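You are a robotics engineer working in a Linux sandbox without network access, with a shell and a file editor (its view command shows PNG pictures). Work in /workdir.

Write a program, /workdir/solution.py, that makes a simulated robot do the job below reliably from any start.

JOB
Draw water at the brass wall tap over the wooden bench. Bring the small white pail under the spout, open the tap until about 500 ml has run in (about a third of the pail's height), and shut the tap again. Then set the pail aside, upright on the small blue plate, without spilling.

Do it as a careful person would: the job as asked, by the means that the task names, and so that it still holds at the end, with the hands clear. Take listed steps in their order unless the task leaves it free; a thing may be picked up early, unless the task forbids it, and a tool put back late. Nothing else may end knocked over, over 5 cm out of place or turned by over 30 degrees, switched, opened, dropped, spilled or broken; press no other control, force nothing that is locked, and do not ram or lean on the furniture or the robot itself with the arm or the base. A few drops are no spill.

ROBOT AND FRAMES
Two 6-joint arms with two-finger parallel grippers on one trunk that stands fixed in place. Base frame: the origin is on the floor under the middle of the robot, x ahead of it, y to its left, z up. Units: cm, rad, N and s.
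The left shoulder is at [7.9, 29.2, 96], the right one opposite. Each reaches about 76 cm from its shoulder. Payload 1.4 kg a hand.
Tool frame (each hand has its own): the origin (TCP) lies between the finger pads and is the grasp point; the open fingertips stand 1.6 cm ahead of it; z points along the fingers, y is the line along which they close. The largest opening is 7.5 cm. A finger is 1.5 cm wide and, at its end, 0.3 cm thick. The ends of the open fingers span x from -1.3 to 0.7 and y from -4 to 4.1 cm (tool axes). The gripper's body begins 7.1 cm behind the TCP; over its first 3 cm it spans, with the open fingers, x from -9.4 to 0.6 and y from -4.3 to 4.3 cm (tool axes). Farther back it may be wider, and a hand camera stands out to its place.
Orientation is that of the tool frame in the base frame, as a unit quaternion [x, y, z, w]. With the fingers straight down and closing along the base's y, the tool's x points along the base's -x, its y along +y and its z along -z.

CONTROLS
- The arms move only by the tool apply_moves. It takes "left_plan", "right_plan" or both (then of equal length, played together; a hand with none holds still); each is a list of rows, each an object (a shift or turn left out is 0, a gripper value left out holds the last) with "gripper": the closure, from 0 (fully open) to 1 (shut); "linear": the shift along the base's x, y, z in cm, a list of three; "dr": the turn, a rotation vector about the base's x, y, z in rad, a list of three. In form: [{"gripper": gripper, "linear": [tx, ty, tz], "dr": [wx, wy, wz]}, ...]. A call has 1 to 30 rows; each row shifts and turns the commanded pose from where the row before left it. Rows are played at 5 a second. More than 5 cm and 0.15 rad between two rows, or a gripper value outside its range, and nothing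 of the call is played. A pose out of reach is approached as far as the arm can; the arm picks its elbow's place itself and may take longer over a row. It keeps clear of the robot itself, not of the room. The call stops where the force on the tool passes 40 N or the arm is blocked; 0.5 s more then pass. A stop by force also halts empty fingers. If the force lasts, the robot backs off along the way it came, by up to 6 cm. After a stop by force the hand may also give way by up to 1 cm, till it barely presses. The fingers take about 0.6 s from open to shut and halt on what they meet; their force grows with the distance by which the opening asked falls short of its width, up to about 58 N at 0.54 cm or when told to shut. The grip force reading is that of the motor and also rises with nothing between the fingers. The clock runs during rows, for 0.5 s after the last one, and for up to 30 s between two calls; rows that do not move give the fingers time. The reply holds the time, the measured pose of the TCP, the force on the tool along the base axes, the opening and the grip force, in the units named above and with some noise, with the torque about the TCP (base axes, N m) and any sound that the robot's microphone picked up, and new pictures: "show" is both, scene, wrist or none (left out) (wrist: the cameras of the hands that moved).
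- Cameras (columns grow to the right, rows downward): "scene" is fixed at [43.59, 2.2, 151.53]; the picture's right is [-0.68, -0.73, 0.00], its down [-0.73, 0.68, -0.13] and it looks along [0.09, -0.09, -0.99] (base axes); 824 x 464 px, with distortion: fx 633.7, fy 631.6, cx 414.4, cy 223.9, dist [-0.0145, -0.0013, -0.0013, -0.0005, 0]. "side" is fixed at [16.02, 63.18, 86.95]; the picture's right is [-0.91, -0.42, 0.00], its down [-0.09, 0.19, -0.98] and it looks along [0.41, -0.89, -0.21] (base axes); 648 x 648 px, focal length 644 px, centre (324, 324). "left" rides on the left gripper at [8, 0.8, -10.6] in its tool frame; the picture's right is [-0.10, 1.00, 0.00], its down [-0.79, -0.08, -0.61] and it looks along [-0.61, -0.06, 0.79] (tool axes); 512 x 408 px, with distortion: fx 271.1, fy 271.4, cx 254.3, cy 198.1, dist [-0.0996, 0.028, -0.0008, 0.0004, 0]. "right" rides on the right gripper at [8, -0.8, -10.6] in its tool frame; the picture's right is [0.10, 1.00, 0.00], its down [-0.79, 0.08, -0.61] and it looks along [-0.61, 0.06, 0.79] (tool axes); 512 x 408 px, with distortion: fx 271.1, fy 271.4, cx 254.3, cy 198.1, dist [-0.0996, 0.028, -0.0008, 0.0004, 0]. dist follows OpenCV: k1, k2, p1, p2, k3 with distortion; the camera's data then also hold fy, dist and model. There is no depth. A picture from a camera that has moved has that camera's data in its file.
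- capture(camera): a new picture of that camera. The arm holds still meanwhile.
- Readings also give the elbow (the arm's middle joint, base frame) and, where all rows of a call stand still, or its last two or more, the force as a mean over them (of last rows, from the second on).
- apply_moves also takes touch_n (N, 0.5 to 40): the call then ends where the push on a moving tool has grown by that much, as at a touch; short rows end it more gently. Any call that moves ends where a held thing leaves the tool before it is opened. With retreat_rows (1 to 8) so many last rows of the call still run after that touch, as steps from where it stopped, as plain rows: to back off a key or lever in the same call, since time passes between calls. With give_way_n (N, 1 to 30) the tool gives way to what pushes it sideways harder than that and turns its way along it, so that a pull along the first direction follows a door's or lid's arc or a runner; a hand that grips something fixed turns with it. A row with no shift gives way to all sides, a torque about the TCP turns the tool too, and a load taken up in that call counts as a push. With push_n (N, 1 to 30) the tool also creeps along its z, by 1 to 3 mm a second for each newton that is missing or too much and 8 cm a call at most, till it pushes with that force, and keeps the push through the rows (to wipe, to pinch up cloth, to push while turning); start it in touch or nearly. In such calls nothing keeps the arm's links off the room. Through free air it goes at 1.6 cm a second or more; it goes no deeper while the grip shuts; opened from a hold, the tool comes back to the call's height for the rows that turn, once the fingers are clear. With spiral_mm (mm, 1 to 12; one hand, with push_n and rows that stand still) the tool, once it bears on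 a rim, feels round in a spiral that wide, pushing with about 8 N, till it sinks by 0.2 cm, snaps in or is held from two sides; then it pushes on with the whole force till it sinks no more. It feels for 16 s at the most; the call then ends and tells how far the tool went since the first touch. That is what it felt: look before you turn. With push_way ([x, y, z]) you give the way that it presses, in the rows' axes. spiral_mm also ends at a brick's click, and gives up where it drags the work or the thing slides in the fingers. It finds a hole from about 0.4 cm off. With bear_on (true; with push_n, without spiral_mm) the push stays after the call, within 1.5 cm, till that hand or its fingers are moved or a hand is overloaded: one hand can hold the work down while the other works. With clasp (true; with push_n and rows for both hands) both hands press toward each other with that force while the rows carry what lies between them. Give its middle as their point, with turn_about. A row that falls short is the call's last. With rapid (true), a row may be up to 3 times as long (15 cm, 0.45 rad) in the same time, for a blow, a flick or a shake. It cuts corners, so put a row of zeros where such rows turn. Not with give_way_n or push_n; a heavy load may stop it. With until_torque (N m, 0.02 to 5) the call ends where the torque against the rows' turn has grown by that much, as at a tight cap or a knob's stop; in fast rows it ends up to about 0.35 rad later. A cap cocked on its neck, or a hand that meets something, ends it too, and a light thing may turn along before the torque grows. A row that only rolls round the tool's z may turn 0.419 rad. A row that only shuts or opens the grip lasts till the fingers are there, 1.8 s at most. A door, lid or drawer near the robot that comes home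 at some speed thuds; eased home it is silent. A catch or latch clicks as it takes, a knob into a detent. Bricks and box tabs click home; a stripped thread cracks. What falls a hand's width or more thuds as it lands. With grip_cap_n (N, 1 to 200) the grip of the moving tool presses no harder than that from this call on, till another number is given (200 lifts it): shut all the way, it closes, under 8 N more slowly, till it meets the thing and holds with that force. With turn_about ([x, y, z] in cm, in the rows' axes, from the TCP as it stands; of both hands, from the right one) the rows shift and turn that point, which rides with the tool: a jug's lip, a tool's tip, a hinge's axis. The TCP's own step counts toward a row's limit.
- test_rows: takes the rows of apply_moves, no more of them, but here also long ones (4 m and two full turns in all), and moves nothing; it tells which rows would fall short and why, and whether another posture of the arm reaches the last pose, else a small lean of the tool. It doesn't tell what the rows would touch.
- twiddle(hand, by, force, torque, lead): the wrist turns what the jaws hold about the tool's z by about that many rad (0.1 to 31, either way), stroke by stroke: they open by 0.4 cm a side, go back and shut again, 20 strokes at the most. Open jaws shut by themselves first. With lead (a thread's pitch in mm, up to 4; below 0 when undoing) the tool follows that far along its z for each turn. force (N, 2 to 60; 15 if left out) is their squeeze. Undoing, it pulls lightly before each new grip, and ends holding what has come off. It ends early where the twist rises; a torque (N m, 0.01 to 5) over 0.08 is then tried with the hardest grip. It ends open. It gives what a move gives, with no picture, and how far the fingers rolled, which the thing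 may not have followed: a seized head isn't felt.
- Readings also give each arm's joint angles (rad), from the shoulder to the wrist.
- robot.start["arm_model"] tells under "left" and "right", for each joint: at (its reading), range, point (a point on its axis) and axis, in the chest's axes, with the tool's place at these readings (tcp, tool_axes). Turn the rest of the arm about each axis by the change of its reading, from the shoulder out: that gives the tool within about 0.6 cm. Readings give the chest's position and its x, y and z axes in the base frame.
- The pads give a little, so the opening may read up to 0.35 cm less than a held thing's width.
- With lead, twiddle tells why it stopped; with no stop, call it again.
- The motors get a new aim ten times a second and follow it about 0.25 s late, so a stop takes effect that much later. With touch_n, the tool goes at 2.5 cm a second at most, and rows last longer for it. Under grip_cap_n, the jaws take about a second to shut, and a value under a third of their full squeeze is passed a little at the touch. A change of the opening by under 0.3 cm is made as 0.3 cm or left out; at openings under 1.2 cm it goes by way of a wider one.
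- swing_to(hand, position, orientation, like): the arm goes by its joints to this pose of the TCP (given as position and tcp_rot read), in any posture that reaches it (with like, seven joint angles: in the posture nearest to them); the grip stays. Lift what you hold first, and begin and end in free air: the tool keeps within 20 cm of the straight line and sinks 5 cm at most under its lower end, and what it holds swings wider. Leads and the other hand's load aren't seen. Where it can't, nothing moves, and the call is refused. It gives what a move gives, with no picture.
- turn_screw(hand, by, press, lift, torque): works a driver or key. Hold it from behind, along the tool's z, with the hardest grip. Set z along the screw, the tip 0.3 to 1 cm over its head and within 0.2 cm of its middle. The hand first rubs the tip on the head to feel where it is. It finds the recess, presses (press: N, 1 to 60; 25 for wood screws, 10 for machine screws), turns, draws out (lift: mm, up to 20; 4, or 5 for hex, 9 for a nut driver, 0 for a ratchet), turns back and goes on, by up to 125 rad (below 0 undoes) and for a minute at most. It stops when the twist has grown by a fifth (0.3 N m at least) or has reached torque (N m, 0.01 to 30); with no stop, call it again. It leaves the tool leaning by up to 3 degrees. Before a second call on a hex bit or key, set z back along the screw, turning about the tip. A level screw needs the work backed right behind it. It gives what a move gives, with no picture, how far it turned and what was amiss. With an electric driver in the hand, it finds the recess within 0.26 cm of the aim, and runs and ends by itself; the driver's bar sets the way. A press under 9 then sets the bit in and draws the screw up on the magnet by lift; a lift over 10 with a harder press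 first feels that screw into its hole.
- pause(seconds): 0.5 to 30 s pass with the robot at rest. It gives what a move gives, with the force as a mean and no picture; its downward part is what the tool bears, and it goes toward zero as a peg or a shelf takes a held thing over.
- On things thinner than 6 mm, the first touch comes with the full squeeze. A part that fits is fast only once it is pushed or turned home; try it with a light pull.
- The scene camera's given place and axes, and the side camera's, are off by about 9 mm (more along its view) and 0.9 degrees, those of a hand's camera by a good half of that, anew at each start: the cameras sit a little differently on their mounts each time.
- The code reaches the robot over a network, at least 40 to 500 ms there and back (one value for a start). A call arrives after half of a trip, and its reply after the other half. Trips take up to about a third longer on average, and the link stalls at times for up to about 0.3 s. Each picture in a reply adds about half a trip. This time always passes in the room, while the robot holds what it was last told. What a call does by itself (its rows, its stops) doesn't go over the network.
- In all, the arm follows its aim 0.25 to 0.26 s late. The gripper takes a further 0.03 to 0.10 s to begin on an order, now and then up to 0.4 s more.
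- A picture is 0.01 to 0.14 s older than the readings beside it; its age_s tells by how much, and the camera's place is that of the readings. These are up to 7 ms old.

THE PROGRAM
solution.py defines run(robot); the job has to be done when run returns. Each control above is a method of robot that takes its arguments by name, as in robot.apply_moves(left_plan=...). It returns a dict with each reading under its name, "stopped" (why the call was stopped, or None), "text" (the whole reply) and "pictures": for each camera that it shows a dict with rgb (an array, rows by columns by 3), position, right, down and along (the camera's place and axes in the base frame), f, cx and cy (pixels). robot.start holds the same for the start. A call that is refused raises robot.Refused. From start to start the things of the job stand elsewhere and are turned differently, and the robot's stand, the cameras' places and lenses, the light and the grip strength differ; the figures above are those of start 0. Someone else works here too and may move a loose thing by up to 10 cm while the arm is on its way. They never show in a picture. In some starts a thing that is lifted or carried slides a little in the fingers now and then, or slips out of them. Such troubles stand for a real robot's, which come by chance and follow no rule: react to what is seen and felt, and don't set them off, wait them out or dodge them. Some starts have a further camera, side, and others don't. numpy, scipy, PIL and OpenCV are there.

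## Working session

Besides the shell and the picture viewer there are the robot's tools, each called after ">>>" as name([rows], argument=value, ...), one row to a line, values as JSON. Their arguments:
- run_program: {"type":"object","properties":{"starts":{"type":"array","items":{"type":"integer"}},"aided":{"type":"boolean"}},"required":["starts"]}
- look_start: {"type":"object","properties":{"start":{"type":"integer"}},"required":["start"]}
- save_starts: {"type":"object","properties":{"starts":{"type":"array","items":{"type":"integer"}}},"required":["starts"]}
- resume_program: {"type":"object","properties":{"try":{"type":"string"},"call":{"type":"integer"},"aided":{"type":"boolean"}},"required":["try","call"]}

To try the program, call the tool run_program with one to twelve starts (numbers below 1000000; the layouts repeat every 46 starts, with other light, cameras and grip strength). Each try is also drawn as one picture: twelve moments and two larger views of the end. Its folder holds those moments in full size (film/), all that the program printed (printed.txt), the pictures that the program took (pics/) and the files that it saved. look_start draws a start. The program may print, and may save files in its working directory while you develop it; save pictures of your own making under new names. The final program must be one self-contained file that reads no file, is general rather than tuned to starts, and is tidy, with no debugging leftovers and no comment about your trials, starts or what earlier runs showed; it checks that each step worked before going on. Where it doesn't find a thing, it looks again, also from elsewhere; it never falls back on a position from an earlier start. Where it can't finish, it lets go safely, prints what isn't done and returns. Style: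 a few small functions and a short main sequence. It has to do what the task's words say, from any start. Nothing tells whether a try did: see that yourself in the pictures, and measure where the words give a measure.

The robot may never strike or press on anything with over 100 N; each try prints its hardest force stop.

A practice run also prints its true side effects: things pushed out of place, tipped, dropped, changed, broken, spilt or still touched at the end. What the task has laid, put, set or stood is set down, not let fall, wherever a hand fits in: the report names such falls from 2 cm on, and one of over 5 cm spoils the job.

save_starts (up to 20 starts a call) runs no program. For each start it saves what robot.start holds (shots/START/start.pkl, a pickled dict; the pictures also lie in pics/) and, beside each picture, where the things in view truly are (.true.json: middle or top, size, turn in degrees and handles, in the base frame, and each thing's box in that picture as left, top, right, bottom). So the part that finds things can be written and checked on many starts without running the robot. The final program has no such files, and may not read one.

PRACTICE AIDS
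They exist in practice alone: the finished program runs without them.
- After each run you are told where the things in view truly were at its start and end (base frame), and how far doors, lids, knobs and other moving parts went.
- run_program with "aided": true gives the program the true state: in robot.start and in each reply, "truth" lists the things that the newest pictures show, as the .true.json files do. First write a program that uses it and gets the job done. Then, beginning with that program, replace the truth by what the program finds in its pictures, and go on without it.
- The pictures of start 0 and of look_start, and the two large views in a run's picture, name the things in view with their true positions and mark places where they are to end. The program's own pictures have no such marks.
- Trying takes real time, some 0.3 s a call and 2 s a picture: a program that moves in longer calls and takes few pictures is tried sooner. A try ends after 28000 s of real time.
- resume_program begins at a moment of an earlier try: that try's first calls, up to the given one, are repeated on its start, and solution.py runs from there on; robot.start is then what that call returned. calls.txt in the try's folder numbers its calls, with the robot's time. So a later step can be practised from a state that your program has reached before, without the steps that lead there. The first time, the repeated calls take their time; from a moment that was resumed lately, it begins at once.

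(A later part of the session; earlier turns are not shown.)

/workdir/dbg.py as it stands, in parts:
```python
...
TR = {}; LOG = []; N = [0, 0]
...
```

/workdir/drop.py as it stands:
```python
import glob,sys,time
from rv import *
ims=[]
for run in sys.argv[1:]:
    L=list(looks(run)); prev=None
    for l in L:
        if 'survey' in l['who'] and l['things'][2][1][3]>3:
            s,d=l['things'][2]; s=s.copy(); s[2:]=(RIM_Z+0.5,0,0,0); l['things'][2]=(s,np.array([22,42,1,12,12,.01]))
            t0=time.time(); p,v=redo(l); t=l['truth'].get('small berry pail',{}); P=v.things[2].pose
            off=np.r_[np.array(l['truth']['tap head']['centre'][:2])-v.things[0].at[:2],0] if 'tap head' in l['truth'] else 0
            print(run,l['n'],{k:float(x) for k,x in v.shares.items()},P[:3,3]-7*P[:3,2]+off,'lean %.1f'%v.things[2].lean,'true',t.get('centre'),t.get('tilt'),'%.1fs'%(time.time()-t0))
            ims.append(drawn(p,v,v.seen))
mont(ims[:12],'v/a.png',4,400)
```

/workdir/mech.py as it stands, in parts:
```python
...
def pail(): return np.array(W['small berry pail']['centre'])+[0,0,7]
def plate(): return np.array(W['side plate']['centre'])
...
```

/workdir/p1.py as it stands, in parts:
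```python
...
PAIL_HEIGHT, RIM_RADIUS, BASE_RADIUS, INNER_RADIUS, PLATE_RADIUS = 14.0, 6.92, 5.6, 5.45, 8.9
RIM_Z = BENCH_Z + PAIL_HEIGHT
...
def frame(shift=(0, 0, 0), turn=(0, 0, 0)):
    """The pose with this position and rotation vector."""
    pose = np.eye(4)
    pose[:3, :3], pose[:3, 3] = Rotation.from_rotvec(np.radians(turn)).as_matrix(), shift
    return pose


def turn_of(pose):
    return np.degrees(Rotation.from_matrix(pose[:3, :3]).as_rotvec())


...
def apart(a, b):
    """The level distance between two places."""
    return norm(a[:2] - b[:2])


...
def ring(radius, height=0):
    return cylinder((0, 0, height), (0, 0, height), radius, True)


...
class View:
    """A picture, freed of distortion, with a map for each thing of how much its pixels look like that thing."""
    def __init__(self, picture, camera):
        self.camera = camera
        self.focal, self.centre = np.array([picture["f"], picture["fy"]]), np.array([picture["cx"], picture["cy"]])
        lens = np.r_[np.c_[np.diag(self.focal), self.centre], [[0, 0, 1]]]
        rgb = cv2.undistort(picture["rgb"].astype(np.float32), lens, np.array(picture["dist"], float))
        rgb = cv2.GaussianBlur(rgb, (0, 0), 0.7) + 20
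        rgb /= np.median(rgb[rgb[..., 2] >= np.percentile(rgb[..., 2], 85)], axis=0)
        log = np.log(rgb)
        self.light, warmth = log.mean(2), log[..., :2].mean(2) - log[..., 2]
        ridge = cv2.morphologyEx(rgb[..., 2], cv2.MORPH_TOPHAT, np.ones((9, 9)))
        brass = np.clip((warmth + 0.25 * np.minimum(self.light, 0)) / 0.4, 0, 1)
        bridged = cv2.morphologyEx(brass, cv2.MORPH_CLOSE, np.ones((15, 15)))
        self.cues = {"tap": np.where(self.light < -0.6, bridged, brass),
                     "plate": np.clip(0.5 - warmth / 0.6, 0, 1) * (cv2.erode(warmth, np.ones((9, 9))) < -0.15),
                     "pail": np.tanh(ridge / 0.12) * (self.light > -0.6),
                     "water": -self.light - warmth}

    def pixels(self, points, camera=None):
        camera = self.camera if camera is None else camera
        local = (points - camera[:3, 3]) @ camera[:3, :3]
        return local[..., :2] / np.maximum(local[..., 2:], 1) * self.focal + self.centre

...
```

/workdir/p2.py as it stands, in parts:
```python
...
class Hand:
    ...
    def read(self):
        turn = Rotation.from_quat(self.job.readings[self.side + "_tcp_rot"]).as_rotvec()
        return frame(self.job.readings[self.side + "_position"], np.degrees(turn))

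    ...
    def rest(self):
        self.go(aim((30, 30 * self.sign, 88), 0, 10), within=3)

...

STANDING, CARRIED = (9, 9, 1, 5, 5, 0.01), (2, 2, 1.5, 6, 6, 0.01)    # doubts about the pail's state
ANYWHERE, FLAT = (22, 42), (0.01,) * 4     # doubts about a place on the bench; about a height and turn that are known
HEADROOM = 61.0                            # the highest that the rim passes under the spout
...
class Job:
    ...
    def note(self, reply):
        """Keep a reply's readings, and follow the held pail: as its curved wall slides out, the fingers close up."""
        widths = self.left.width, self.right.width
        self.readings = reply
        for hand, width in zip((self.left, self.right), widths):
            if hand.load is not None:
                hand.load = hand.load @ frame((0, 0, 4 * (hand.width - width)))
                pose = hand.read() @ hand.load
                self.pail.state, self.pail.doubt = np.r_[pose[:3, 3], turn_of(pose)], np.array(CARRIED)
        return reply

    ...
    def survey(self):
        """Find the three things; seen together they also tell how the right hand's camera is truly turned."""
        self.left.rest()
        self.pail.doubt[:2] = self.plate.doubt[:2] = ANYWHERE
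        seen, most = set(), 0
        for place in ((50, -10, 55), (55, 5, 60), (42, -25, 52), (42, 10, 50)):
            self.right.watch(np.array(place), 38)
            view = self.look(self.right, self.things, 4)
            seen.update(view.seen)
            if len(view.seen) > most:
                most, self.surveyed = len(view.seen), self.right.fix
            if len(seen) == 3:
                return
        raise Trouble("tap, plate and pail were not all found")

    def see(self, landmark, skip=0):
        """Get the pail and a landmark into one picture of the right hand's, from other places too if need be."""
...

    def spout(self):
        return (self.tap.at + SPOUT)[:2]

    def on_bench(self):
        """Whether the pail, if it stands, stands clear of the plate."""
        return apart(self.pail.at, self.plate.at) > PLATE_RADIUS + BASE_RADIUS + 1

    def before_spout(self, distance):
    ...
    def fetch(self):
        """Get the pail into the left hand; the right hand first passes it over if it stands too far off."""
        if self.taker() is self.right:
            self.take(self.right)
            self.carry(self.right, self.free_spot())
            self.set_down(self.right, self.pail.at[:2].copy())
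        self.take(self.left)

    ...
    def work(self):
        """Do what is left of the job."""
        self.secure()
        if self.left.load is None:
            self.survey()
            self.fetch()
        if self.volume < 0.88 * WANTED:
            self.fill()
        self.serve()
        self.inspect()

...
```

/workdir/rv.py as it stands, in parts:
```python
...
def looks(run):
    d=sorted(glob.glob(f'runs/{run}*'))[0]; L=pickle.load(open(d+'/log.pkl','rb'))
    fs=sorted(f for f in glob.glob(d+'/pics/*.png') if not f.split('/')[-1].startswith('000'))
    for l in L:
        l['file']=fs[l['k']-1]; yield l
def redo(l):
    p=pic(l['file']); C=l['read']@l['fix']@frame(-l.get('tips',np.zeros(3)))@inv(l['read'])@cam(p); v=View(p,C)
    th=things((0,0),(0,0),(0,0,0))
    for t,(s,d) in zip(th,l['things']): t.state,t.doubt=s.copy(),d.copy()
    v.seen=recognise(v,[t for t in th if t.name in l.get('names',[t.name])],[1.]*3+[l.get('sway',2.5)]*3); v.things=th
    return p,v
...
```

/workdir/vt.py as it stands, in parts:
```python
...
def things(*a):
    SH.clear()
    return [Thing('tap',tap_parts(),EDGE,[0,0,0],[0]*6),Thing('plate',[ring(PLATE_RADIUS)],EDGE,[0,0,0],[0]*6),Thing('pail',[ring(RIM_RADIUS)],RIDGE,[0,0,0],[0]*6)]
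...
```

View /workdir/v/b.png

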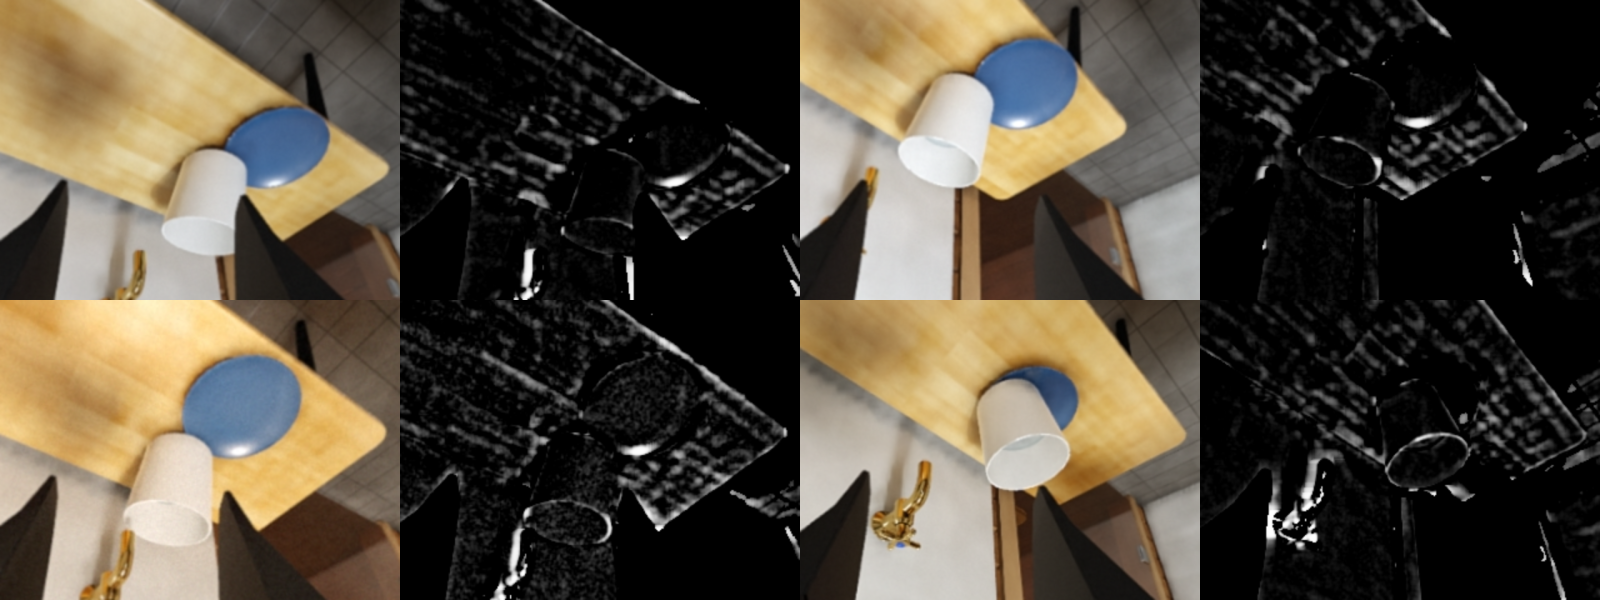

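```bash
cd /workdir && cat > warm.py <<'E'
from rv import *
import glob
rows=[]
for d in sorted(glob.glob('runs/04[568]_*')):
    run=d.split('/')[1]
    L=list(looks(run)); out=[]
    for l in L[::4]:
        s=l['post'][2]
        if np.allclose(s,l['things'][2][0]): continue
        p=pic(l['file']); v=View(p,l['camera']); warmth=-v.light-v.cues['water']
        w3=cv2.erode(warmth,np.ones((3,3)))
        u=v.pixels((ring(RIM_RADIUS)[:64]@frame(s[:3],s[3:]).T)[:,:3]).round().astype(int)
        u=u[(u[:,0]>0)&(u[:,0]<511)&(u[:,1]>0)&(u[:,1]<407)]
        ok=v.cues['pail'][u[:,1],u[:,0]]>0.25
        if ok.sum()<10: continue
        rim=w3[u[ok,1],u[ok,0]]
        wood=w3[(warmth>0.3)&(v.light>-0.6)&(v.cues['pail']>0.4)]
        out.append((np.percentile(rim,50),np.percentile(rim,95),np.percentile(wood,10) if len(wood) else 9,np.median(wood) if len(wood) else 9))
    out=np.array(out); print(run,len(out),'rim50 max %.2f rim95 max %.2f med %.2f| wood10 min %.2f wood50 min %.2f'%(out[:,0].max(),out[:,1].max(),np.median(out[:,1]),out[:,2].min(),out[:,3].min()))
E
sed -i "s|d=sorted(glob.glob(f'runs/{run}\*'))\[0\]|d='runs/'+run|" rv.py; python warm.py
```

```text
045_start11 10 rim50 max 0.04 rim95 max 0.45 med 0.07| wood10 min 0.25 wood50 min 0.37
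045_start12 7 rim50 max 0.01 rim95 max 0.06 med 0.05| wood10 min 0.26 wood50 min 0.36
045_start13 8 rim50 max 0.02 rim95 max 0.06 med 0.03| wood10 min 0.25 wood50 min 0.37
045_start15 7 rim50 max 0.01 rim95 max 0.18 med 0.08| wood10 min 0.25 wood50 min 0.32
045_start20 8 rim50 max 0.05 rim95 max 0.29 med 0.07| wood10 min 0.24 wood50 min 0.38
045_start22 7 rim50 max 0.01 rim95 max 0.08 med 0.05| wood10 min 0.25 wood50 min 0.37
045_start23 7 rim50 max 0.04 rim95 max 0.14 med 0.06| wood10 min 0.24 wood50 min 0.36
045_start41 7 rim50 max 0.03 rim95 max 0.12 med 0.06| wood10 min 0.19 wood50 min 0.27
045_start6 6 rim50 max 0.08 rim95 max 0.19 med 0.10| wood10 min 0.24 wood50 min 0.36
045_start7 6 rim50 max 0.04 rim95 max 0.11 med 0.09| wood10 min 0.23 wood50 min 0.36
045_start8 8 rim50 max 0.06 rim95 max 0.25 med 0.07| wood10 min 0.25 wood50 min 0.34
045_start9 9 rim50 max 0.03 rim95 max 0.13 med 0.08| wood10 min 0.25 wood50 min 0.32
046_start15 7 rim50 max 0.02 rim95 max 0.09 med 0.06| wood10 min 0.26 wood50 min 0.32
046_start20 9 rim50 max 0.05 rim95 max 0.13 med 0.07| wood10 min 0.20 wood50 min 0.33
046_start25 6 rim50 max 0.01 rim95 max 0.08 med 0.03| wood10 min 0.25 wood50 min 0.30
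046_start26 8 rim50 max 0.03 rim95 max 0.20 med 0.08| wood10 min 0.26 wood50 min 0.37
046_start27 7 rim50 max 0.06 rim95 max 0.15 med 0.06| wood10 min 0.27 wood50 min 0.35
046_start32 7 rim50 max 0.05 rim95 max 0.15 med 0.06| wood10 min 0.24 wood50 min 0.38
046_start37 9 rim50 max 0.06 rim95 max 0.12 med 0.05| wood10 min 0.24 wood50 min 0.35
046_start38 6 rim50 max 0.02 rim95 max 0.10 med 0.07| wood10 min 0.21 wood50 min 0.25
046_start39 8 rim50 max 0.03 rim95 max 0.15 med 0.05| wood10 min 0.25 wood50 min 0.37
046_start40 9 rim50 max 0.06 rim95 max 0.14 med 0.07| wood10 min 0.24 wood50 min 0.38
046_start42 7 rim50 max 0.03 rim95 max 0.16 med 0.09| wood10 min 0.27 wood50 min 0.36
046_start43 6 rim50 max 0.01 rim95 max 0.11 med 0.07| wood10 min 0.25 wood50 min 0.35
048_start105 5 rim50 max 0.01 rim95 max 0.06 med 0.04| wood10 min 0.26 wood50 min 0.35
048_start12 8 rim50 max 0.02 rim95 max 0.09 med 0.05| wood10 min 0.25 wood50 min 0.36
048_start13 7 rim50 max 0.01 rim95 max 0.07 med 0.06| wood10 min 0.26 wood50 min 0.36
048_start15 7 rim50 max 0.02 rim95 max 0.58 med 0.05| wood10 min 0.26 wood50 min 0.32
048_start16 8 rim50 max 0.02 rim95 max 0.53 med 0.05| wood10 min 0.23 wood50 min 0.37
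048_start21 9 rim50 max 0.42 rim95 max 0.56 med 0.06| wood10 min 0.22 wood50 min 0.33
048_start31 8 rim50 max 0.00 rim95 max 0.09 med 0.05| wood10 min 0.25 wood50 min 0.34
048_start4 10 rim50 max 0.01 rim95 max 0.49 med 0.06| wood10 min 0.25 wood50 min 0.37
048_start44 7 rim50 max 0.00 rim95 max 0.36 med 0.06| wood10 min 0.16 wood50 min 0.23
048_start59 8 rim50 max 0.01 rim95 max 0.05 med 0.04| wood10 min 0.25 wood50 min 0.33
048_start67 7 rim50 max 0.03 rim95 max 0.09 med 0.07| wood10 min 0.25 wood50 min 0.37
048_start90 7 rim50 max 0.01 rim95 max 0.11 med 0.05| wood10 min 0.23 wood50 min 0.34
```

```bash
cd /workdir && python - <<'E'
def sub(s, a, b, n=1):
    assert s.count(a) == n, (s.count(a), a)
    return s.replace(a, b)
p1 = open('p1.py').read()
p1 = sub(p1, """        self.cues = {"tap\"""", """        white = np.clip((0.32 - cv2.erode(warmth, np.ones((3, 3)))) / 0.15, 0, 1) * (self.light > -0.6)
        self.cues = {"tap\"""")
p1 = sub(p1, "np.tanh(ridge / 0.12) * (self.light > -0.6),", "np.tanh(ridge / 0.12) * white,")
open('p1.py', 'w').write(p1)
E
cat > reg.py <<'E'
"""regression: redo logged looks and compare with what was found then"""
from rv import *
import glob,re
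for d in sorted(glob.glob(sys.argv[1])):
    run=d.split('/')[1]; old={int(m[1]):eval(m[2]) for m in re.finditer(r"LOOK (\d+) .*?(\{.*?\})",open(d+'/log.txt').read())}
    ds=[];dp=[]
    for l in looks(run):
        if 'pail' not in l['names']: continue
        p,v=redo(l); s=v.things[2].state; o=l['post'][2]; e=max(norm(s[:3]-o[:3]),norm(s[3:5]-o[3:5])/4)
        ds.append(v.shares['pail']-old[l['n']]['pail']); dp.append(e)
        if e>0.6 or ds[-1]<-0.12:
            t=l['truth'].get('small berry pail',{}); P=v.things[2].pose; Q=frame(o[:3],o[3:])
            print('   ',run,l['n'],l['who'][:14],old[l['n']]['pail'],'->',v.shares['pail'],Q[:3,3]-7*Q[:3,2],'%.0f'%norm(o[3:5]),'->',P[:3,3]-7*P[:3,2],'%.0f'%v.things[2].lean,'true',t.get('centre'),t.get('tilt'))
    print(run,len(ds),'dshare mean %.3f min %.2f'%(np.mean(ds),min(ds)),'dpose med %.2f max %.2f'%(np.median(dp),max(dp)),flush=True)
E
(OMP_NUM_THREADS=1 python reg.py 'runs/046_*' > reg1.txt 2>&1 &) ; OMP_NUM_THREADS=1 python drop.py 048_start21 047_start26 047_start8 047_start43 047_start23 | cut -c1-170; cat reg1.txt
```

```text
048_start21 142 {'tap': 0.96, 'plate': 0.87, 'pail': 0.2} [53.08 11.04 52.5 ] lean 0.0 true [55.5, 8.7, 53.4] 17 6.7s
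048_start21 144 {'tap': 0.3, 'plate': 0.8, 'pail': 0.18} [53.08 11.04 52.5 ] lean 0.0 true [55.5, 8.7, 53.4] 17 6.8s
048_start21 154 {'tap': 0.96, 'plate': 0.87, 'pail': 0.16} [46.03 15.25 52.5 ] lean 0.0 true [55.5, 8.7, 53.4] 17 7.3s
048_start21 156 {'tap': 0.28, 'plate': 0.76, 'pail': 0.49} [56.16  8.89 52.59] lean 11.7 true [55.5, 8.7, 53.4] 17 7.5s
048_start21 158 {'tap': 0.13, 'plate': 0.85, 'pail': 0.19} [47.91 13.8  52.5 ] lean 0.0 true [55.5, 8.7, 53.4] 17 8.4s
048_start21 168 {'tap': 0.94, 'plate': 0.87, 'pail': 0.18} [44.56  9.56 52.5 ] lean 0.0 true [55.5, 8.7, 53.4] 17 8.9s
048_start21 170 {'tap': 0.29, 'plate': 0.76, 'pail': 0.57} [55.79  8.98 52.58] lean 13.1 true [55.5, 8.7, 53.4] 17 11.8s
048_start21 180 {'tap': 0.95, 'plate': 0.86, 'pail': 0.11} [46.5  15.72 52.5 ] lean 0.0 true [55.5, 8.7, 53.4] 17 7.8s
048_start21 182 {'tap': 0.38, 'plate': 0.78, 'pail': 0.51} [56.23  9.38 52.46] lean 11.5 true [55.5, 8.7, 53.4] 17 8.0s
048_start21 192 {'tap': 0.96, 'plate': 0.86, 'pail': 0.23} [46.72 16.04 52.5 ] lean 0.0 true [55.5, 8.7, 53.4] 17 7.6s
048_start21 194 {'tap': 0.4, 'plate': 0.77, 'pail': 0.56} [55.51  9.2  52.56] lean 15.1 true [55.5, 8.7, 53.4] 17 7.6s
048_start21 196 {'tap': 0.14, 'plate': 0.84, 'pail': 0.28} [48.6  14.58 52.5 ] lean 0.0 true [55.5, 8.7, 53.4] 17 8.6s
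048_start21 198 {'tap': 0.69, 'plate': 0.88, 'pail': 0.15} [48.6  14.58 52.5 ] lean 0.0 true [55.5, 8.7, 53.4] 17 7.7s
048_start21 201 {'tap': 0.94, 'plate': 0.87, 'pail': 0.14} [46.72 16.04 52.5 ] lean 0.0 true [55.5, 8.7, 53.4] 17 7.1s
048_start21 203 {'tap': 0.43, 'plate': 0.78, 'pail': 0.43} [46.72 16.04 52.5 ] lean 0.0 true [55.5, 8.7, 53.4] 17 7.1s
048_start21 213 {'tap': 0.96, 'plate': 0.87, 'pail': 0.19} [46.27 16.28 52.5 ] lean 0.0 true [55.5, 8.7, 53.4] 17 7.1s
048_start21 215 {'tap': 0.37, 'plate': 0.78, 'pail': 0.58} [55.58  8.96 52.58] lean 13.3 true [55.5, 8.7, 53.4] 17 7.4s
048_start21 225 {'tap': 0.96, 'plate': 0.86, 'pail': 0.16} [46.46 16.09 52.5 ] lean 0.0 true [55.5, 8.7, 53.4] 17 7.3s
048_start21 227 {'tap': 0.27, 'plate': 0.8, 'pail': 0.19} [46.46 16.09 52.5 ] lean 0.0 true [55.5, 8.7, 53.4] 17 7.6s
048_start21 237 {'tap': 0.94, 'plate': 0.87, 'pail': 0.17} [46.64 16.19 52.5 ] lean 0.0 true [55.5, 8.7, 53.4] 17 7.4s
048_start21 239 {'tap': 0.27, 'plate': 0.78, 'pail': 0.5} [55.57  9.08 52.48] lean 14.1 true [55.5, 8.7, 53.4] 17 6.9s
047_start26 156 {'tap': 0.93, 'plate': 0.96, 'pail': 0.54} [56.14  1.22 52.67] lean 10.7 true [55.2, 0.8, 53.1] 13 10.0s
047_start8 160 {'tap': 0.97, 'plate': 0.54, 'pail': 0.27} [50.03 16.63 52.5 ] lean 0.0 true [49.9, 17.5, 53.6] 10 6.1s
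047_start8 162 {'tap': 0.97, 'plate': 0.53, 'pail': 0.36} [50.03 16.63 52.5 ] lean 0.0 true [49.9, 17.5, 53.6] 10 6.0s
047_start43 125 {'tap': 0.96, 'plate': 0.8, 'pail': 0.82} [53.23  2.9  52.85] lean 14.7 true [52.4, 2.5, 53.4] 18 8.2s
047_start23 74 {'tap': 0.94, 'plate': 0.67, 'pail': 0.85} [48.19  7.42 53.17] lean 9.2 true [47.9, 6.9, 53.6] 9 10.4s
047_start23 76 {'tap': 0.65, 'plate': 0.67, 'pail': 0.98} [48.19  7.1  53.05] lean 10.9 true [47.9, 6.9, 53.6] 9 11.0s
046_start15 23 dshare mean -0.002 min -0.05 dpose med 0.03 max 0.22
046_start20 29 dshare mean -0.006 min -0.03 dpose med 0.03 max 0.20
    046_start25 73 hold<carry<fil 0.62 -> 0.65 [62.78  0.95 52.7 ] 1 -> [63.23  0.86 53.23] 4 true [61.0, 2.1, 53.0] 2
    046_start25 76 hold<fill<work 0.67 -> 0.61 [63.47 -1.57 55.6 ] 15 -> [63.7  -0.98 54.92] 14 true [62.4, 0.8, 54.4] 12
046_start25 25 dshare mean -0.006 min -0.06 dpose med 0.03 max 0.97
    046_start26 147 hold<carry<ser 0.58 -> 0.6 [55.15 -0.86 55.46] 18 -> [54.7 -0.8 55.1] 20 true [52.5, 0.0, 55.6] 21
046_start26 26 dshare mean 0.001 min -0.04 dpose med 0.04 max 0.82
    046_start27 72 hold<carry<fil 0.57 -> 0.59 [58.83  1.28 55.74] 5 -> [58.45  1.35 54.94] 1 true [56.3, 2.8, 55.2] 5
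    046_start27 134 hold<fill<work 0.58 -> 0.58 [58.3   1.22 55.14] 4 -> [58.01  1.04 54.92] 2 true [56.0, 2.6, 54.9] 4
046_start27 30 dshare mean -0.001 min -0.05 dpose med 0.03 max 1.06
046_start32 29 dshare mean -0.002 min -0.03 dpose med 0.03 max 0.29
    046_start37 83 hold<fill<work 0.63 -> 0.65 [57.4  -6.16 55.19] 15 -> [57.87 -5.09 53.98] 13 true [57.3, -4.3, 54.1] 12
046_start37 30 dshare mean -0.001 min -0.06 dpose med 0.03 max 1.36
046_start38 31 dshare mean -0.011 min -0.12 dpose med 0.04 max 0.34
046_start39 25 dshare mean -0.003 min -0.04 dpose med 0.02 max 0.11
    046_start40 95 hold<fill<work 0.69 -> 0.71 [58.31  0.22 54.57] 11 -> [57.95 -0.63 55.47] 14 true [57.3, 1.0, 54.3] 10
046_start40 29 dshare mean 0.002 min -0.02 dpose med 0.03 max 1.02
```

```bash
cd /workdir && cat reg1.txt | tail -4; python - <<'E'
def sub(s, a, b, n=1):
    assert s.count(a) == n, (s.count(a), a)
    return s.replace(a, b)
p2 = open('p2.py').read()
p2 = sub(p2, """STANDING, CARRIED = (9, 9, 1, 5, 5, 0.01), (2, 2, 1.5, 6, 6, 0.01)    # doubts about the pail's state
""", """STANDING, CARRIED, FALLEN = (9, 9, 1, 5, 5, 0.01), (2, 2, 1.5, 6, 6, 0.01), (9, 9, 1, 12, 12, 0.01)    # the pail's doubts
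""")
p2 = sub(p2, """            if hand.load is not None:
                hand.load = hand.load @ frame((0, 0, 4 * (hand.width - width)))
                pose = hand.read() @ hand.load
                self.pail.state, self.pail.doubt = np.r_[pose[:3, 3], turn_of(pose)], np.array(CARRIED)
""", """            if hand.load is not None and hand.pinches:
                hand.load = hand.load @ frame((0, 0, 4 * (hand.width - width)))
                pose = hand.read() @ hand.load
                self.pail.state, self.pail.doubt = np.r_[pose[:3, 3], turn_of(pose)], np.array(CARRIED)
            elif hand.load is not None:
                self.pail.state[2:], self.pail.doubt = (RIM_Z + 0.7, 0, 0, 0), np.array(FALLEN)
""")
p2 = sub(p2, """        self.left.rest()
        self.pail.doubt[:2] = self.plate.doubt[:2] = ANYWHERE
""", """        self.pail.doubt[:2] = self.plate.doubt[:2] = ANYWHERE
""")
p2 = sub(p2, """    def spout(self):
""", """    def locate(self):
        \"\"\"Look for the pail: from close by where it fell, if it did, and else all over the bench.\"\"\"
        self.left.rest()
        if self.pail.doubt[3] > 8:
            with suppress(Trouble):
                self.see(min(self.tap, self.plate, key=lambda thing: apart(thing.at, self.pail.at)))
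                return
        self.survey()

    def spout(self):
""")
p2 = sub(p2, "            self.survey()\n            self.fetch()", "            self.locate()\n            self.fetch()")
p2 = sub(p2, """        \"\"\"Whether the pail, if it stands, stands clear of the plate.\"\"\"
        return apart(self.pail.at, self.plate.at) > PLATE_RADIUS + BASE_RADIUS + 1
""", """        \"\"\"Whether the pail, if it stands, stands upright and clear of the plate.\"\"\"
        return self.pail.lean < 6 and apart(self.pail.at, self.plate.at) > PLATE_RADIUS + BASE_RADIUS + 1
""")
open('p2.py', 'w').write(p2)
E
cat > fault.py <<'E'


# ---- fault injection (practice only): let the pail slip when it first comes within some distance of the plate
_note1 = Job.note
def _note2(self, reply):
    out = _note1(self, reply)
    if not hasattr(self, 'fault'):
        if 'side plate' not in TR: return out
        k = int(round(10 * sum(TR['side plate']['centre'][:2])))
        self.fault = (15, 13.5, 12, 10.5, 9, 7)[k % 6]
    names = [f.name for f in traceback.extract_stack()[::-1]]
    hand = self.left
    if self.fault and 'serve' in names and 'bring' in names and 'follow' in names and apart(self.pail.at, self.plate.at) < self.fault:
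        self.fault = 0
        self.robot.apply_moves(left_plan=[{'gripper': 0.7}])
        r = self.robot.apply_moves(left_plan=[{}, {}, {'gripper': 1}, {}, {}])
        print('LEVEL FAULT', N[0], 'lean %.0f off %.1f' % (self.pail.lean, apart(self.pail.at, self.plate.at)), 'width', hand.width, '->', r['left_grip_width'])
        if r['left_grip_width'] > 0.1:
            self.robot.apply_moves(left_plan=[{'gripper': 0.6}, {'linear': [-0.6, 0.3, 1]}, {'linear': [-0.6, 0.3, 1]}, {'linear': [-0.6, 0.3, 1]}, {}])
            r = self.robot.apply_moves(left_plan=[{'gripper': 1}, {}, {}])
        _note1(self, r)
    return out
Job.note = _note2
E
cat p1.py p2.py dbg.py fault.py > solution.py; python -c "import solution"; cat p1.py p2.py | awk 'length>120{print NR": "length": "$0}'
```

```text
    046_start42 70 hold<carry<fil 0.49 -> 0.44 [53.77  9.36 57.36] 23 -> [53.52 10.77 56.86] 29 true [52.1, 9.9, 57.6] 27
    046_start42 74 hold<carry<fil 0.39 -> 0.39 [52.61  9.42 56.91] 28 -> [53.27 11.33 56.4 ] 31 true [52.0, 10.9, 57.0] 30
046_start42 32 dshare mean -0.006 min -0.05 dpose med 0.04 max 1.95
046_start43 25 dshare mean -0.008 min -0.03 dpose med 0.03 max 0.23
406: 122: STANDING, CARRIED, FALLEN = (9, 9, 1, 5, 5, 0.01), (2, 2, 1.5, 6, 6, 0.01), (9, 9, 1, 12, 12, 0.01)    # the pail's doubts
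```

>>> run_program(starts=[21,15,13,3,6,8,12,23,26,35,39,43], aided=true)

```text
start 21: the program ran to its end; ended at 466 s after 215 calls; force stops 0; side effects: none; picture: runs/049_start21/film.png
truly, at the start (base frame, cm): small berry pail middle [51.3, -10.2, 52.0], turned -137.0 degrees; side plate middle [45.1, 16.2, 46.2], turned 27.0 degrees; shower flow control middle [68.9, -22.5, 104.0], turned to 0.0 degrees (shut 0.0, open 90.0); tap head middle [69.1, 0.0, 73.5], turned to 0.0 degrees (shut 0.0, open 85.0)
truly, at the end (base frame, cm): small berry pail middle [45.3, 15.1, 52.7], turned -107.0 degrees; side plate middle [45.4, 15.3, 46.2], turned 32.0 degrees; shower flow control middle [68.9, -22.5, 104.0], turned to 0.0 degrees (shut 0.0, open 90.0)
truly, parts that move: shower flow control turns from 0 (shut) to 90 (open) degrees: 0 at the start, 0 to 0 on the way, 0 at the end; tap head turns from 0 (shut) to 85 (open) degrees: 0 at the start, 0 to 31.5 on the way, -0 at the end
LEVEL head -0.0
LEVEL 12.7 s, timed 295, gauge 313 lean 12.9 off 21.2
LEVEL head -0.9
Setback: the left arm stopped: stopped in row 8 (left hand): the arm was blocked; the commanded pose is now the measured one.
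Setback: the left arm stopped: stopped in row 8 (left hand): the arm was blocked; the commanded pose is now the measured one.
LEVEL FAULT 142 lean 5 off 12.4 width 0.97 -> 0.0
Setback: the pail slipped out of the fingers.
LEVEL 21.8 s, timed 506, gauge 529 lean 0.6 off 0.2
About 506 ml drawn; the tap is shut; the pail stands on the plate.

real 765 s, cpu 36 s, 157 MB

start 15: the program ran to its end; ended at 425 s after 199 calls; force stops 0; side effects: none; picture: runs/049_start15/film.png
truly, at the start (base frame, cm): small berry pail middle [46.4, -11.5, 52.0], turned 22.0 degrees; side plate middle [50.6, 23.8, 46.2], turned 70.0 degrees; shower flow control middle [68.9, -22.5, 104.0], turned to 0.0 degrees (shut 0.0, open 90.0)
truly, at the end (base frame, cm): small berry pail middle [52.0, 23.5, 52.7], turned 98.0 degrees; side plate middle [51.7, 23.4, 46.2], turned 72.0 degrees; shower flow control middle [68.9, -22.5, 104.0], turned to 0.0 degrees (shut 0.0, open 90.0)
truly, parts that move: shower flow control turns from 0 (shut) to 90 (open) degrees: 0 at the start, 0 to 0 on the way, 0 at the end; tap head turns from 0 (shut) to 85 (open) degrees: 0 at the start, 0 to 30.1 on the way, -0 at the end
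LEVEL head -0.0
LEVEL 12.4 s, timed 288, gauge 292 lean 10.1 off 22.7
LEVEL head 0.7
LEVEL 21.1 s, timed 490, gauge 473 lean 0.8 off 22.7
LEVEL FAULT 125 lean 8 off 14.9 width 0.78 -> 0.0
Setback: the pail slipped out of the fingers.
Setback: the left arm stopped: stopped in row 5 (left hand): the held thing left the tool; the commanded pose is now the measured one.
LEVEL 21.1 s, timed 490, gauge 462 lean 4.4 off 0.9
About 490 ml drawn; the tap is shut; the pail stands on the plate.

real 727 s, cpu 47 s, 159 MB

start 13: the program ran to its end; ended at 409 s after 227 calls; force stops 0; side effects: spilled 4 ml or g; picture: runs/049_start13/film.png
truly, at the start (base frame, cm): small berry pail middle [55.5, -6.3, 52.0], turned 101.0 degrees; side plate middle [46.4, 22.2, 46.2], turned -115.0 degrees; shower heat control middle [68.9, -47.5, 104.0], turned to 0.0 degrees (shut 0.0, open 180.0)
truly, at the end (base frame, cm): small berry pail middle [46.8, 21.5, 52.7], turned 163.0 degrees; side plate middle [46.8, 21.6, 46.2], turned -111.0 degrees; shower flow control middle [68.9, -22.5, 104.0], turned to 0.0 degrees (shut 0.0, open 90.0)
truly, parts that move: shower heat control turns from 0 (shut) to 180 (open) degrees: 0 at the start, 0 to 0 on the way, 0 at the end; shower flow control turns from 0 (shut) to 90 (open) degrees: 0 at the start, 0 to 0 on the way, 0 at the end; tap head turns from 0 (shut) to 85 (open) degrees: 0 at the start, 0 to 30.3 on the way, -0 at the end
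LEVEL head -0.4
LEVEL 12.4 s, timed 288, gauge 302 lean 11.7 off 24.3
LEVEL head 0.0
LEVEL 21.6 s, timed 501, gauge 462 lean 3.6 off 24.4
LEVEL held up 154 hold<carry<serve<wor
LEVEL FAULT 166 lean 0 off 11.7 width 0.46 -> 0.0
Setback: the pail slipped out of the fingers.
LEVEL 21.6 s, timed 501, gauge 484 lean 1.2 off 0.5
About 501 ml drawn; the tap is shut; the pail stands on the plate.

real 791 s, cpu 37 s, 157 MB

start 3: the program ran to its end; ended at 624 s after 277 calls; force stops 0; side effects: none; picture: runs/049_start3/film.png
truly, at the start (base frame, cm): small berry pail middle [44.9, -15.1, 52.0], turned -76.0 degrees; side plate middle [44.1, 4.1, 46.2], turned 177.0 degrees; tap head middle [69.1, 0.0, 73.5], turned to 0.0 degrees (shut 0.0, open 85.0)
truly, at the end (base frame, cm): small berry pail middle [44.9, 3.0, 52.7], turned -145.0 degrees; side plate middle [44.9, 3.3, 46.2], turned 179.0 degrees
truly, parts that move: tap head turns from 0 (shut) to 85 (open) degrees: 0 at the start, 0 to 31.5 on the way, -0 at the end; shower flow control turns from 0 (shut) to 90 (open) degrees: 0 at the start, 0 to 0 on the way, 0 at the end
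Setback: the pail has slid too far in the fingers.
LEVEL head -0.6
LEVEL 12.7 s, timed 295, gauge 308 lean 11.4 off 16.7
LEVEL head -0.3
LEVEL 21.7 s, timed 503, gauge 490 lean 2.1 off 17.3
LEVEL FAULT 178 lean 11 off 10.8 width 0.9 -> 0.0
Setback: the pail slipped out of the fingers.
Setback: the left arm stopped: stopped in row 7 (left hand): the held thing left the tool; the commanded pose is now the measured one.
LEVEL held up 226 take<fetch<work
LEVEL held up 230 carry<serve<work
Setback: the pail was held up on its way.
LEVEL held up 234 carry<serve<work
Setback: the pail was held up on its way.
LEVEL held up 238 carry<serve<work
Setback: the pail was held up on its way.
LEVEL held up 242 carry<serve<work
Setback: the pail was held up on its way.
LEVEL held up 246 carry<serve<work
Setback: the pail was held up on its way.
LEVEL 21.7 s, timed 503, gauge 518 lean 2.3 off 0.4
About 503 ml drawn; the tap is shut; the pail stands on the plate.

real 1023 s, cpu 56 s, 156 MB

start 6: the program ran to its end; ended at 428 s after 237 calls; force stops 0; side effects: side plate was pushed out of place; picture: runs/049_start6/film.png
truly, at the start (base frame, cm): small berry pail middle [51.3, -20.3, 52.0], turned -171.0 degrees; side plate middle [47.4, 11.8, 46.2], turned -18.0 degrees; shower flow control middle [63.9, -17.5, 104.0], turned to 0.0 degrees (shut 0.0, open 90.0); shower heat control middle [63.9, -42.5, 104.0], turned to 0.0 degrees (shut 0.0, open 180.0); tap head middle [64.1, 5.0, 73.5], turned to 0.0 degrees (shut 0.0, open 85.0)
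truly, at the end (base frame, cm): small berry pail middle [46.9, 7.9, 52.7], turned -104.0 degrees; side plate middle [46.9, 8.0, 46.2], turned 15.0 degrees; shower flow control middle [63.9, -17.5, 104.0], turned to 0.0 degrees (shut 0.0, open 90.0); shower heat control middle [63.9, -42.5, 104.0], turned to 0.0 degrees (shut 0.0, open 180.0)
truly, parts that move: shower flow control turns from 0 (shut) to 90 (open) degrees: 0 at the start, 0 to 0 on the way, 0 at the end; shower heat control turns from 0 (shut) to 180 (open) degrees: 0 at the start, 0 to 0 on the way, 0 at the end; tap head turns from 0 (shut) to 85 (open) degrees: 0 at the start, 0 to 30.9 on the way, -0 at the end
LEVEL head 0.1
LEVEL 12.4 s, timed 288, gauge 313 lean 12.4 off 9.0
LEVEL head 0.8
LEVEL 21.6 s, timed 501, gauge 495 lean 0.9 off 9.8
LEVEL FAULT 141 lean 23 off 8.8 width 0.97 -> 0.27
Setback: the pail slipped out of the fingers.
LEVEL 21.6 s, timed 501, gauge 506 lean 1.7 off 0.5
About 501 ml drawn; the tap is shut; the pail stands on the plate.

real 800 s, cpu 44 s, 157 MB

start 8: the program ran to its end; ended at 336 s after 190 calls; force stops 0; side effects: none; picture: runs/049_start8/film.png
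truly, at the start (base frame, cm): small berry pail middle [43.2, -20.5, 52.0], turned -97.0 degrees; side plate middle [48.6, 19.8, 46.2], turned -26.0 degrees; shower flow control middle [63.9, -17.5, 104.0], turned to 0.0 degrees (shut 0.0, open 90.0); tap head middle [64.1, 5.0, 73.5], turned to 0.0 degrees (shut 0.0, open 85.0); shower heat control middle [63.9, -42.5, 104.0], turned to 0.0 degrees (shut 0.0, open 180.0)
truly, at the end (base frame, cm): small berry pail middle [49.2, 19.0, 52.7], turned -64.0 degrees; side plate middle [49.2, 19.1, 46.2], turned -21.0 degrees; shower flow control middle [63.9, -17.5, 104.0], turned to 0.0 degrees (shut 0.0, open 90.0); shower heat control middle [63.9, -42.5, 104.0], turned to 0.0 degrees (shut 0.0, open 180.0)
truly, parts that move: shower flow control turns from 0 (shut) to 90 (open) degrees: 0 at the start, 0 to 0 on the way, 0 at the end; tap head turns from 0 (shut) to 85 (open) degrees: 0 at the start, 0 to 31 on the way, -0 at the end; shower heat control turns from 0 (shut) to 180 (open) degrees: 0 at the start, 0 to 0 on the way, 0 at the end
LEVEL head 0.6
LEVEL 12.5 s, timed 290, gauge 308 lean 12.3 off 14.6
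LEVEL head 0.5
LEVEL 21.6 s, timed 501, gauge 495 lean 1.0 off 14.1
LEVEL FAULT 119 lean 4 off 13.9 width 0.88 -> 0.0
Setback: the pail slipped out of the fingers.
LEVEL 21.6 s, timed 501, gauge 490 lean 2.8 off 1.0
About 501 ml drawn; the tap is shut; the pail stands on the plate.

real 663 s, cpu 27 s, 157 MB

start 12: the program ran to its end; ended at 321 s after 182 calls; force stops 0; side effects: none; picture: runs/049_start12/film.png
truly, at the start (base frame, cm): small berry pail middle [44.9, -7.3, 52.0], turned 151.0 degrees; side plate middle [43.2, 23.7, 46.2], turned -13.0 degrees; shower flow control middle [63.9, -17.5, 104.0], turned to 0.0 degrees (shut 0.0, open 90.0); tap head middle [64.1, 5.0, 73.5], turned to 0.0 degrees (shut 0.0, open 85.0)
truly, at the end (base frame, cm): small berry pail middle [44.1, 22.8, 53.0], turned -171.0 degrees; side plate middle [43.9, 23.1, 46.2], turned -10.0 degrees; shower flow control middle [63.9, -17.5, 104.0], turned to 0.0 degrees (shut 0.0, open 90.0)
truly, parts that move: shower flow control turns from 0 (shut) to 90 (open) degrees: 0 at the start, 0 to 0 on the way, 0 at the end; tap head turns from 0 (shut) to 85 (open) degrees: 0 at the start, 0 to 30.3 on the way, -0 at the end
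LEVEL head 1.1
LEVEL 12.4 s, timed 288, gauge 297 lean 11.0 off 20.5
LEVEL head -2.3
LEVEL 21.6 s, timed 501, gauge 473 lean 1.8 off 20.7
LEVEL FAULT 124 lean 1 off 9.1 width 0.74 -> 0.0
Setback: the pail slipped out of the fingers.
LEVEL 21.6 s, timed 501, gauge 501 lean 3.2 off 0.4
About 501 ml drawn; the tap is shut; the pail stands on the plate.

real 595 s, cpu 34 s, 157 MB

start 23: the program ran to its end; ended at 399 s after 213 calls; force stops 0; side effects: none; picture: runs/049_start23/film.png
truly, at the start (base frame, cm): small berry pail middle [48.4, -13.9, 52.0], turned 101.0 degrees; side plate middle [45.9, 7.6, 46.2], turned -160.0 degrees; shower flow control middle [63.9, -22.5, 104.0], turned to 0.0 degrees (shut 0.0, open 90.0); tap head middle [64.1, 0.0, 73.5], turned to 0.0 degrees (shut 0.0, open 85.0); shower heat control middle [63.9, -47.5, 104.0], turned to 0.0 degrees (shut 0.0, open 180.0)
truly, at the end (base frame, cm): small berry pail middle [44.2, 6.6, 52.7], turned 155.0 degrees; side plate middle [44.2, 6.7, 46.2], turned -140.0 degrees; shower flow control middle [63.9, -22.5, 104.0], turned to 0.0 degrees (shut 0.0, open 90.0); shower heat control middle [63.9, -47.5, 104.0], turned to 0.0 degrees (shut 0.0, open 180.0)
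truly, parts that move: shower flow control turns from 0 (shut) to 90 (open) degrees: 0 at the start, 0 to 0 on the way, 0 at the end; tap head turns from 0 (shut) to 85 (open) degrees: 0 at the start, 0 to 31.3 on the way, -0 at the end; shower heat control turns from 0 (shut) to 180 (open) degrees: 0 at the start, 0 to 0 on the way, 0 at the end
LEVEL head -0.0
LEVEL 12.6 s, timed 292, gauge 323 lean 11.2 off 12.4
LEVEL head 0.1
LEVEL 21.6 s, timed 501, gauge 534 lean 1.8 off 14.3
LEVEL FAULT 131 lean 14 off 13.4 width 1.25 -> 0.0
Setback: the pail slipped out of the fingers.
LEVEL 21.6 s, timed 501, gauge 506 lean 1.0 off 0.7
About 501 ml drawn; the tap is shut; the pail stands on the plate.

real 824 s, cpu 37 s, 154 MB

start 26: the program ran to its end; ended at 461 s after 245 calls; force stops 0; side effects: none; picture: runs/049_start26/film.png
truly, at the start (base frame, cm): small berry pail middle [55.0, -26.1, 52.0], turned 6.0 degrees; side plate middle [42.2, 3.6, 46.2], turned 37.0 degrees; shower flow control middle [63.9, -27.5, 104.0], turned to 0.0 degrees (shut 0.0, open 90.0); tap head middle [64.1, -5.0, 73.5], turned to 0.0 degrees (shut 0.0, open 85.0)
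truly, at the end (base frame, cm): small berry pail middle [42.2, 2.8, 52.9], turned 53.0 degrees; side plate middle [42.0, 2.9, 46.2], turned 41.0 degrees; shower flow control middle [63.9, -27.5, 104.0], turned to 0.0 degrees (shut 0.0, open 90.0); tap head middle [64.1, -5.0, 73.5], turned to -0.0 degrees (shut 0.0, open 85.0)
truly, parts that move: shower flow control turns from 0 (shut) to 90 (open) degrees: 0 at the start, 0 to 0 on the way, 0 at the end; tap head turns from 0 (shut) to 85 (open) degrees: 0 at the start, 0 to 30.3 on the way, -0 at the end; shower heat control turns from 0 (shut) to 180 (open) degrees: 0 at the start, 0 to 0 on the way, 0 at the end
LEVEL head -0.7
LEVEL 11.9 s, timed 276, gauge 266 lean 10.8 off 15.5
LEVEL head -0.0
LEVEL 21.7 s, timed 503, gauge 468 lean 2.1 off 15.3
LEVEL FAULT 161 lean 26 off 12.0 width 1.1 -> 0.0
Setback: the pail slipped out of the fingers.
Setback: the left arm stopped: stopped in row 8 (left hand): the arm was blocked; the commanded pose is now the measured one.
LEVEL 21.7 s, timed 503, gauge 484 lean 3.2 off 1.1
About 503 ml drawn; the tap is shut; the pail stands on the plate.

real 800 s, cpu 40 s, 153 MB

start 35: the program ran to its end; ended at 401 s after 212 calls; force stops 0; side effects: none; picture: runs/049_start35/film.png
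truly, at the start (base frame, cm): small berry pail middle [48.2, -22.9, 52.0], turned 135.0 degrees; side plate middle [38.8, 18.9, 46.2], turned 87.0 degrees; shower flow control middle [63.9, -22.5, 104.0], turned to 0.0 degrees (shut 0.0, open 90.0); tap head middle [64.1, 0.0, 73.5], turned to 0.0 degrees (shut 0.0, open 85.0); shower heat control middle [63.9, -47.5, 104.0], turned to 0.0 degrees (shut 0.0, open 180.0)
truly, at the end (base frame, cm): small berry pail middle [39.0, 18.7, 52.7], turned 178.0 degrees; side plate middle [39.0, 18.6, 46.2], turned 87.0 degrees; shower flow control middle [63.9, -22.5, 104.0], turned to 0.0 degrees (shut 0.0, open 90.0); shower heat control middle [63.9, -47.5, 104.0], turned to 0.0 degrees (shut 0.0, open 180.0)
truly, parts that move: shower flow control turns from 0 (shut) to 90 (open) degrees: 0 at the start, 0 to 0 on the way, 0 at the end; tap head turns from 0 (shut) to 85 (open) degrees: 0 at the start, 0 to 32.1 on the way, -0 at the end; shower heat control turns from 0 (shut) to 180 (open) degrees: 0 at the start, 0 to 0 on the way, 0 at the end
Setback: the pail is not where it was.
LEVEL head 0.2
LEVEL 11.7 s, timed 271, gauge 282 lean 9.0 off 23.2
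LEVEL head -0.4
LEVEL 21.5 s, timed 499, gauge 518 lean 1.3 off 23.6
LEVEL FAULT 154 lean 2 off 12.8 width 1.16 -> 0.0
Setback: the pail slipped out of the fingers.
LEVEL 21.5 s, timed 499, gauge 540 lean 1.4 off 0.7
About 499 ml drawn; the tap is shut; the pail stands on the plate.

real 732 s, cpu 40 s, 158 MB

start 39: the program ran to its end; ended at 353 s after 199 calls; force stops 0; side effects: none; picture: runs/049_start39/film.png
truly, at the start (base frame, cm): small berry pail middle [54.0, -23.2, 52.0], turned 11.0 degrees; side plate middle [41.8, 12.5, 46.2], turned 55.0 degrees; shower flow control middle [63.9, -22.5, 104.0], turned to 0.0 degrees (shut 0.0, open 90.0); tap head middle [64.1, 0.0, 73.5], turned to 0.0 degrees (shut 0.0, open 85.0)
truly, at the end (base frame, cm): small berry pail middle [43.0, 11.1, 53.0], turned 48.0 degrees; side plate middle [42.8, 11.3, 46.2], turned 59.0 degrees; shower flow control middle [63.9, -22.5, 104.0], turned to 0.0 degrees (shut 0.0, open 90.0)
truly, parts that move: shower flow control turns from 0 (shut) to 90 (open) degrees: 0 at the start, 0 to 0 on the way, 0 at the end; tap head turns from 0 (shut) to 85 (open) degrees: 0 at the start, 0 to 31.2 on the way, -0 at the end
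LEVEL head -0.4
LEVEL 12.3 s, timed 285, gauge 297 lean 10.5 off 16.9
LEVEL head -1.1
LEVEL 21.4 s, timed 496, gauge 495 lean 2.0 off 17.8
LEVEL FAULT 135 lean 9 off 9.8 width 0.89 -> 0.0
Setback: the pail slipped out of the fingers.
LEVEL 21.4 s, timed 496, gauge 506 lean 3.2 off 0.7
About 496 ml drawn; the tap is shut; the pail stands on the plate.

real 601 s, cpu 38 s, 154 MB

start 43: the program ran to its end; ended at 756 s after 344 calls; force stops 10, the hardest at 48 N; side effects: none; picture: runs/049_start43/film.png
truly, at the start (base frame, cm): small berry pail middle [38.6, -12.0, 52.0], turned -92.0 degrees; side plate middle [46.3, 11.4, 46.2], turned 71.0 degrees; tap head middle [64.1, 0.0, 73.5], turned to 0.0 degrees (shut 0.0, open 85.0)
truly, at the end (base frame, cm): small berry pail middle [45.0, 11.5, 52.7], turned -56.0 degrees; side plate middle [45.1, 11.6, 46.2], turned 77.0 degrees
truly, parts that move: tap head turns from 0 (shut) to 85 (open) degrees: 0 at the start, 0 to 30.7 on the way, -0 at the end; shower flow control turns from 0 (shut) to 90 (open) degrees: 0 at the start, 0 to 0 on the way, 0 at the end
e measured one.
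Setback: the left arm stopped: stopped in row 13 (left hand): the force on the tool passed its limit at 40 N (the readings are from after the stop); the commanded pose is now the measured one.
Setback: the left arm stopped: stopped in row 13 (left hand): the force on the tool passed its limit at 42 N (the readings are from after the stop); the commanded pose is now the measured one.
Setback: the left arm stopped: stopped in row 13 (left hand): the force on the tool passed its limit at 40 N (the readings are from after the stop); the commanded pose is now the measured one.
Setback: the left arm stopped: stopped in row 13 (left hand): the force on the tool passed its limit at 48 N (the readings are from after the stop); the commanded pose is now the measured one.
Setback: the left arm stopped: stopped in row 13 (left hand): the force on the tool passed its limit at 46 N (the readings are from after the stop); the commanded pose is now the measured one.
LEVEL 21.5 s, timed 499, gauge 490 lean 2.9 off 0.9
About 499 ml drawn; the tap is shut; the pail stands on the plate.

real 1168 s, cpu 162 s, 161 MB
```

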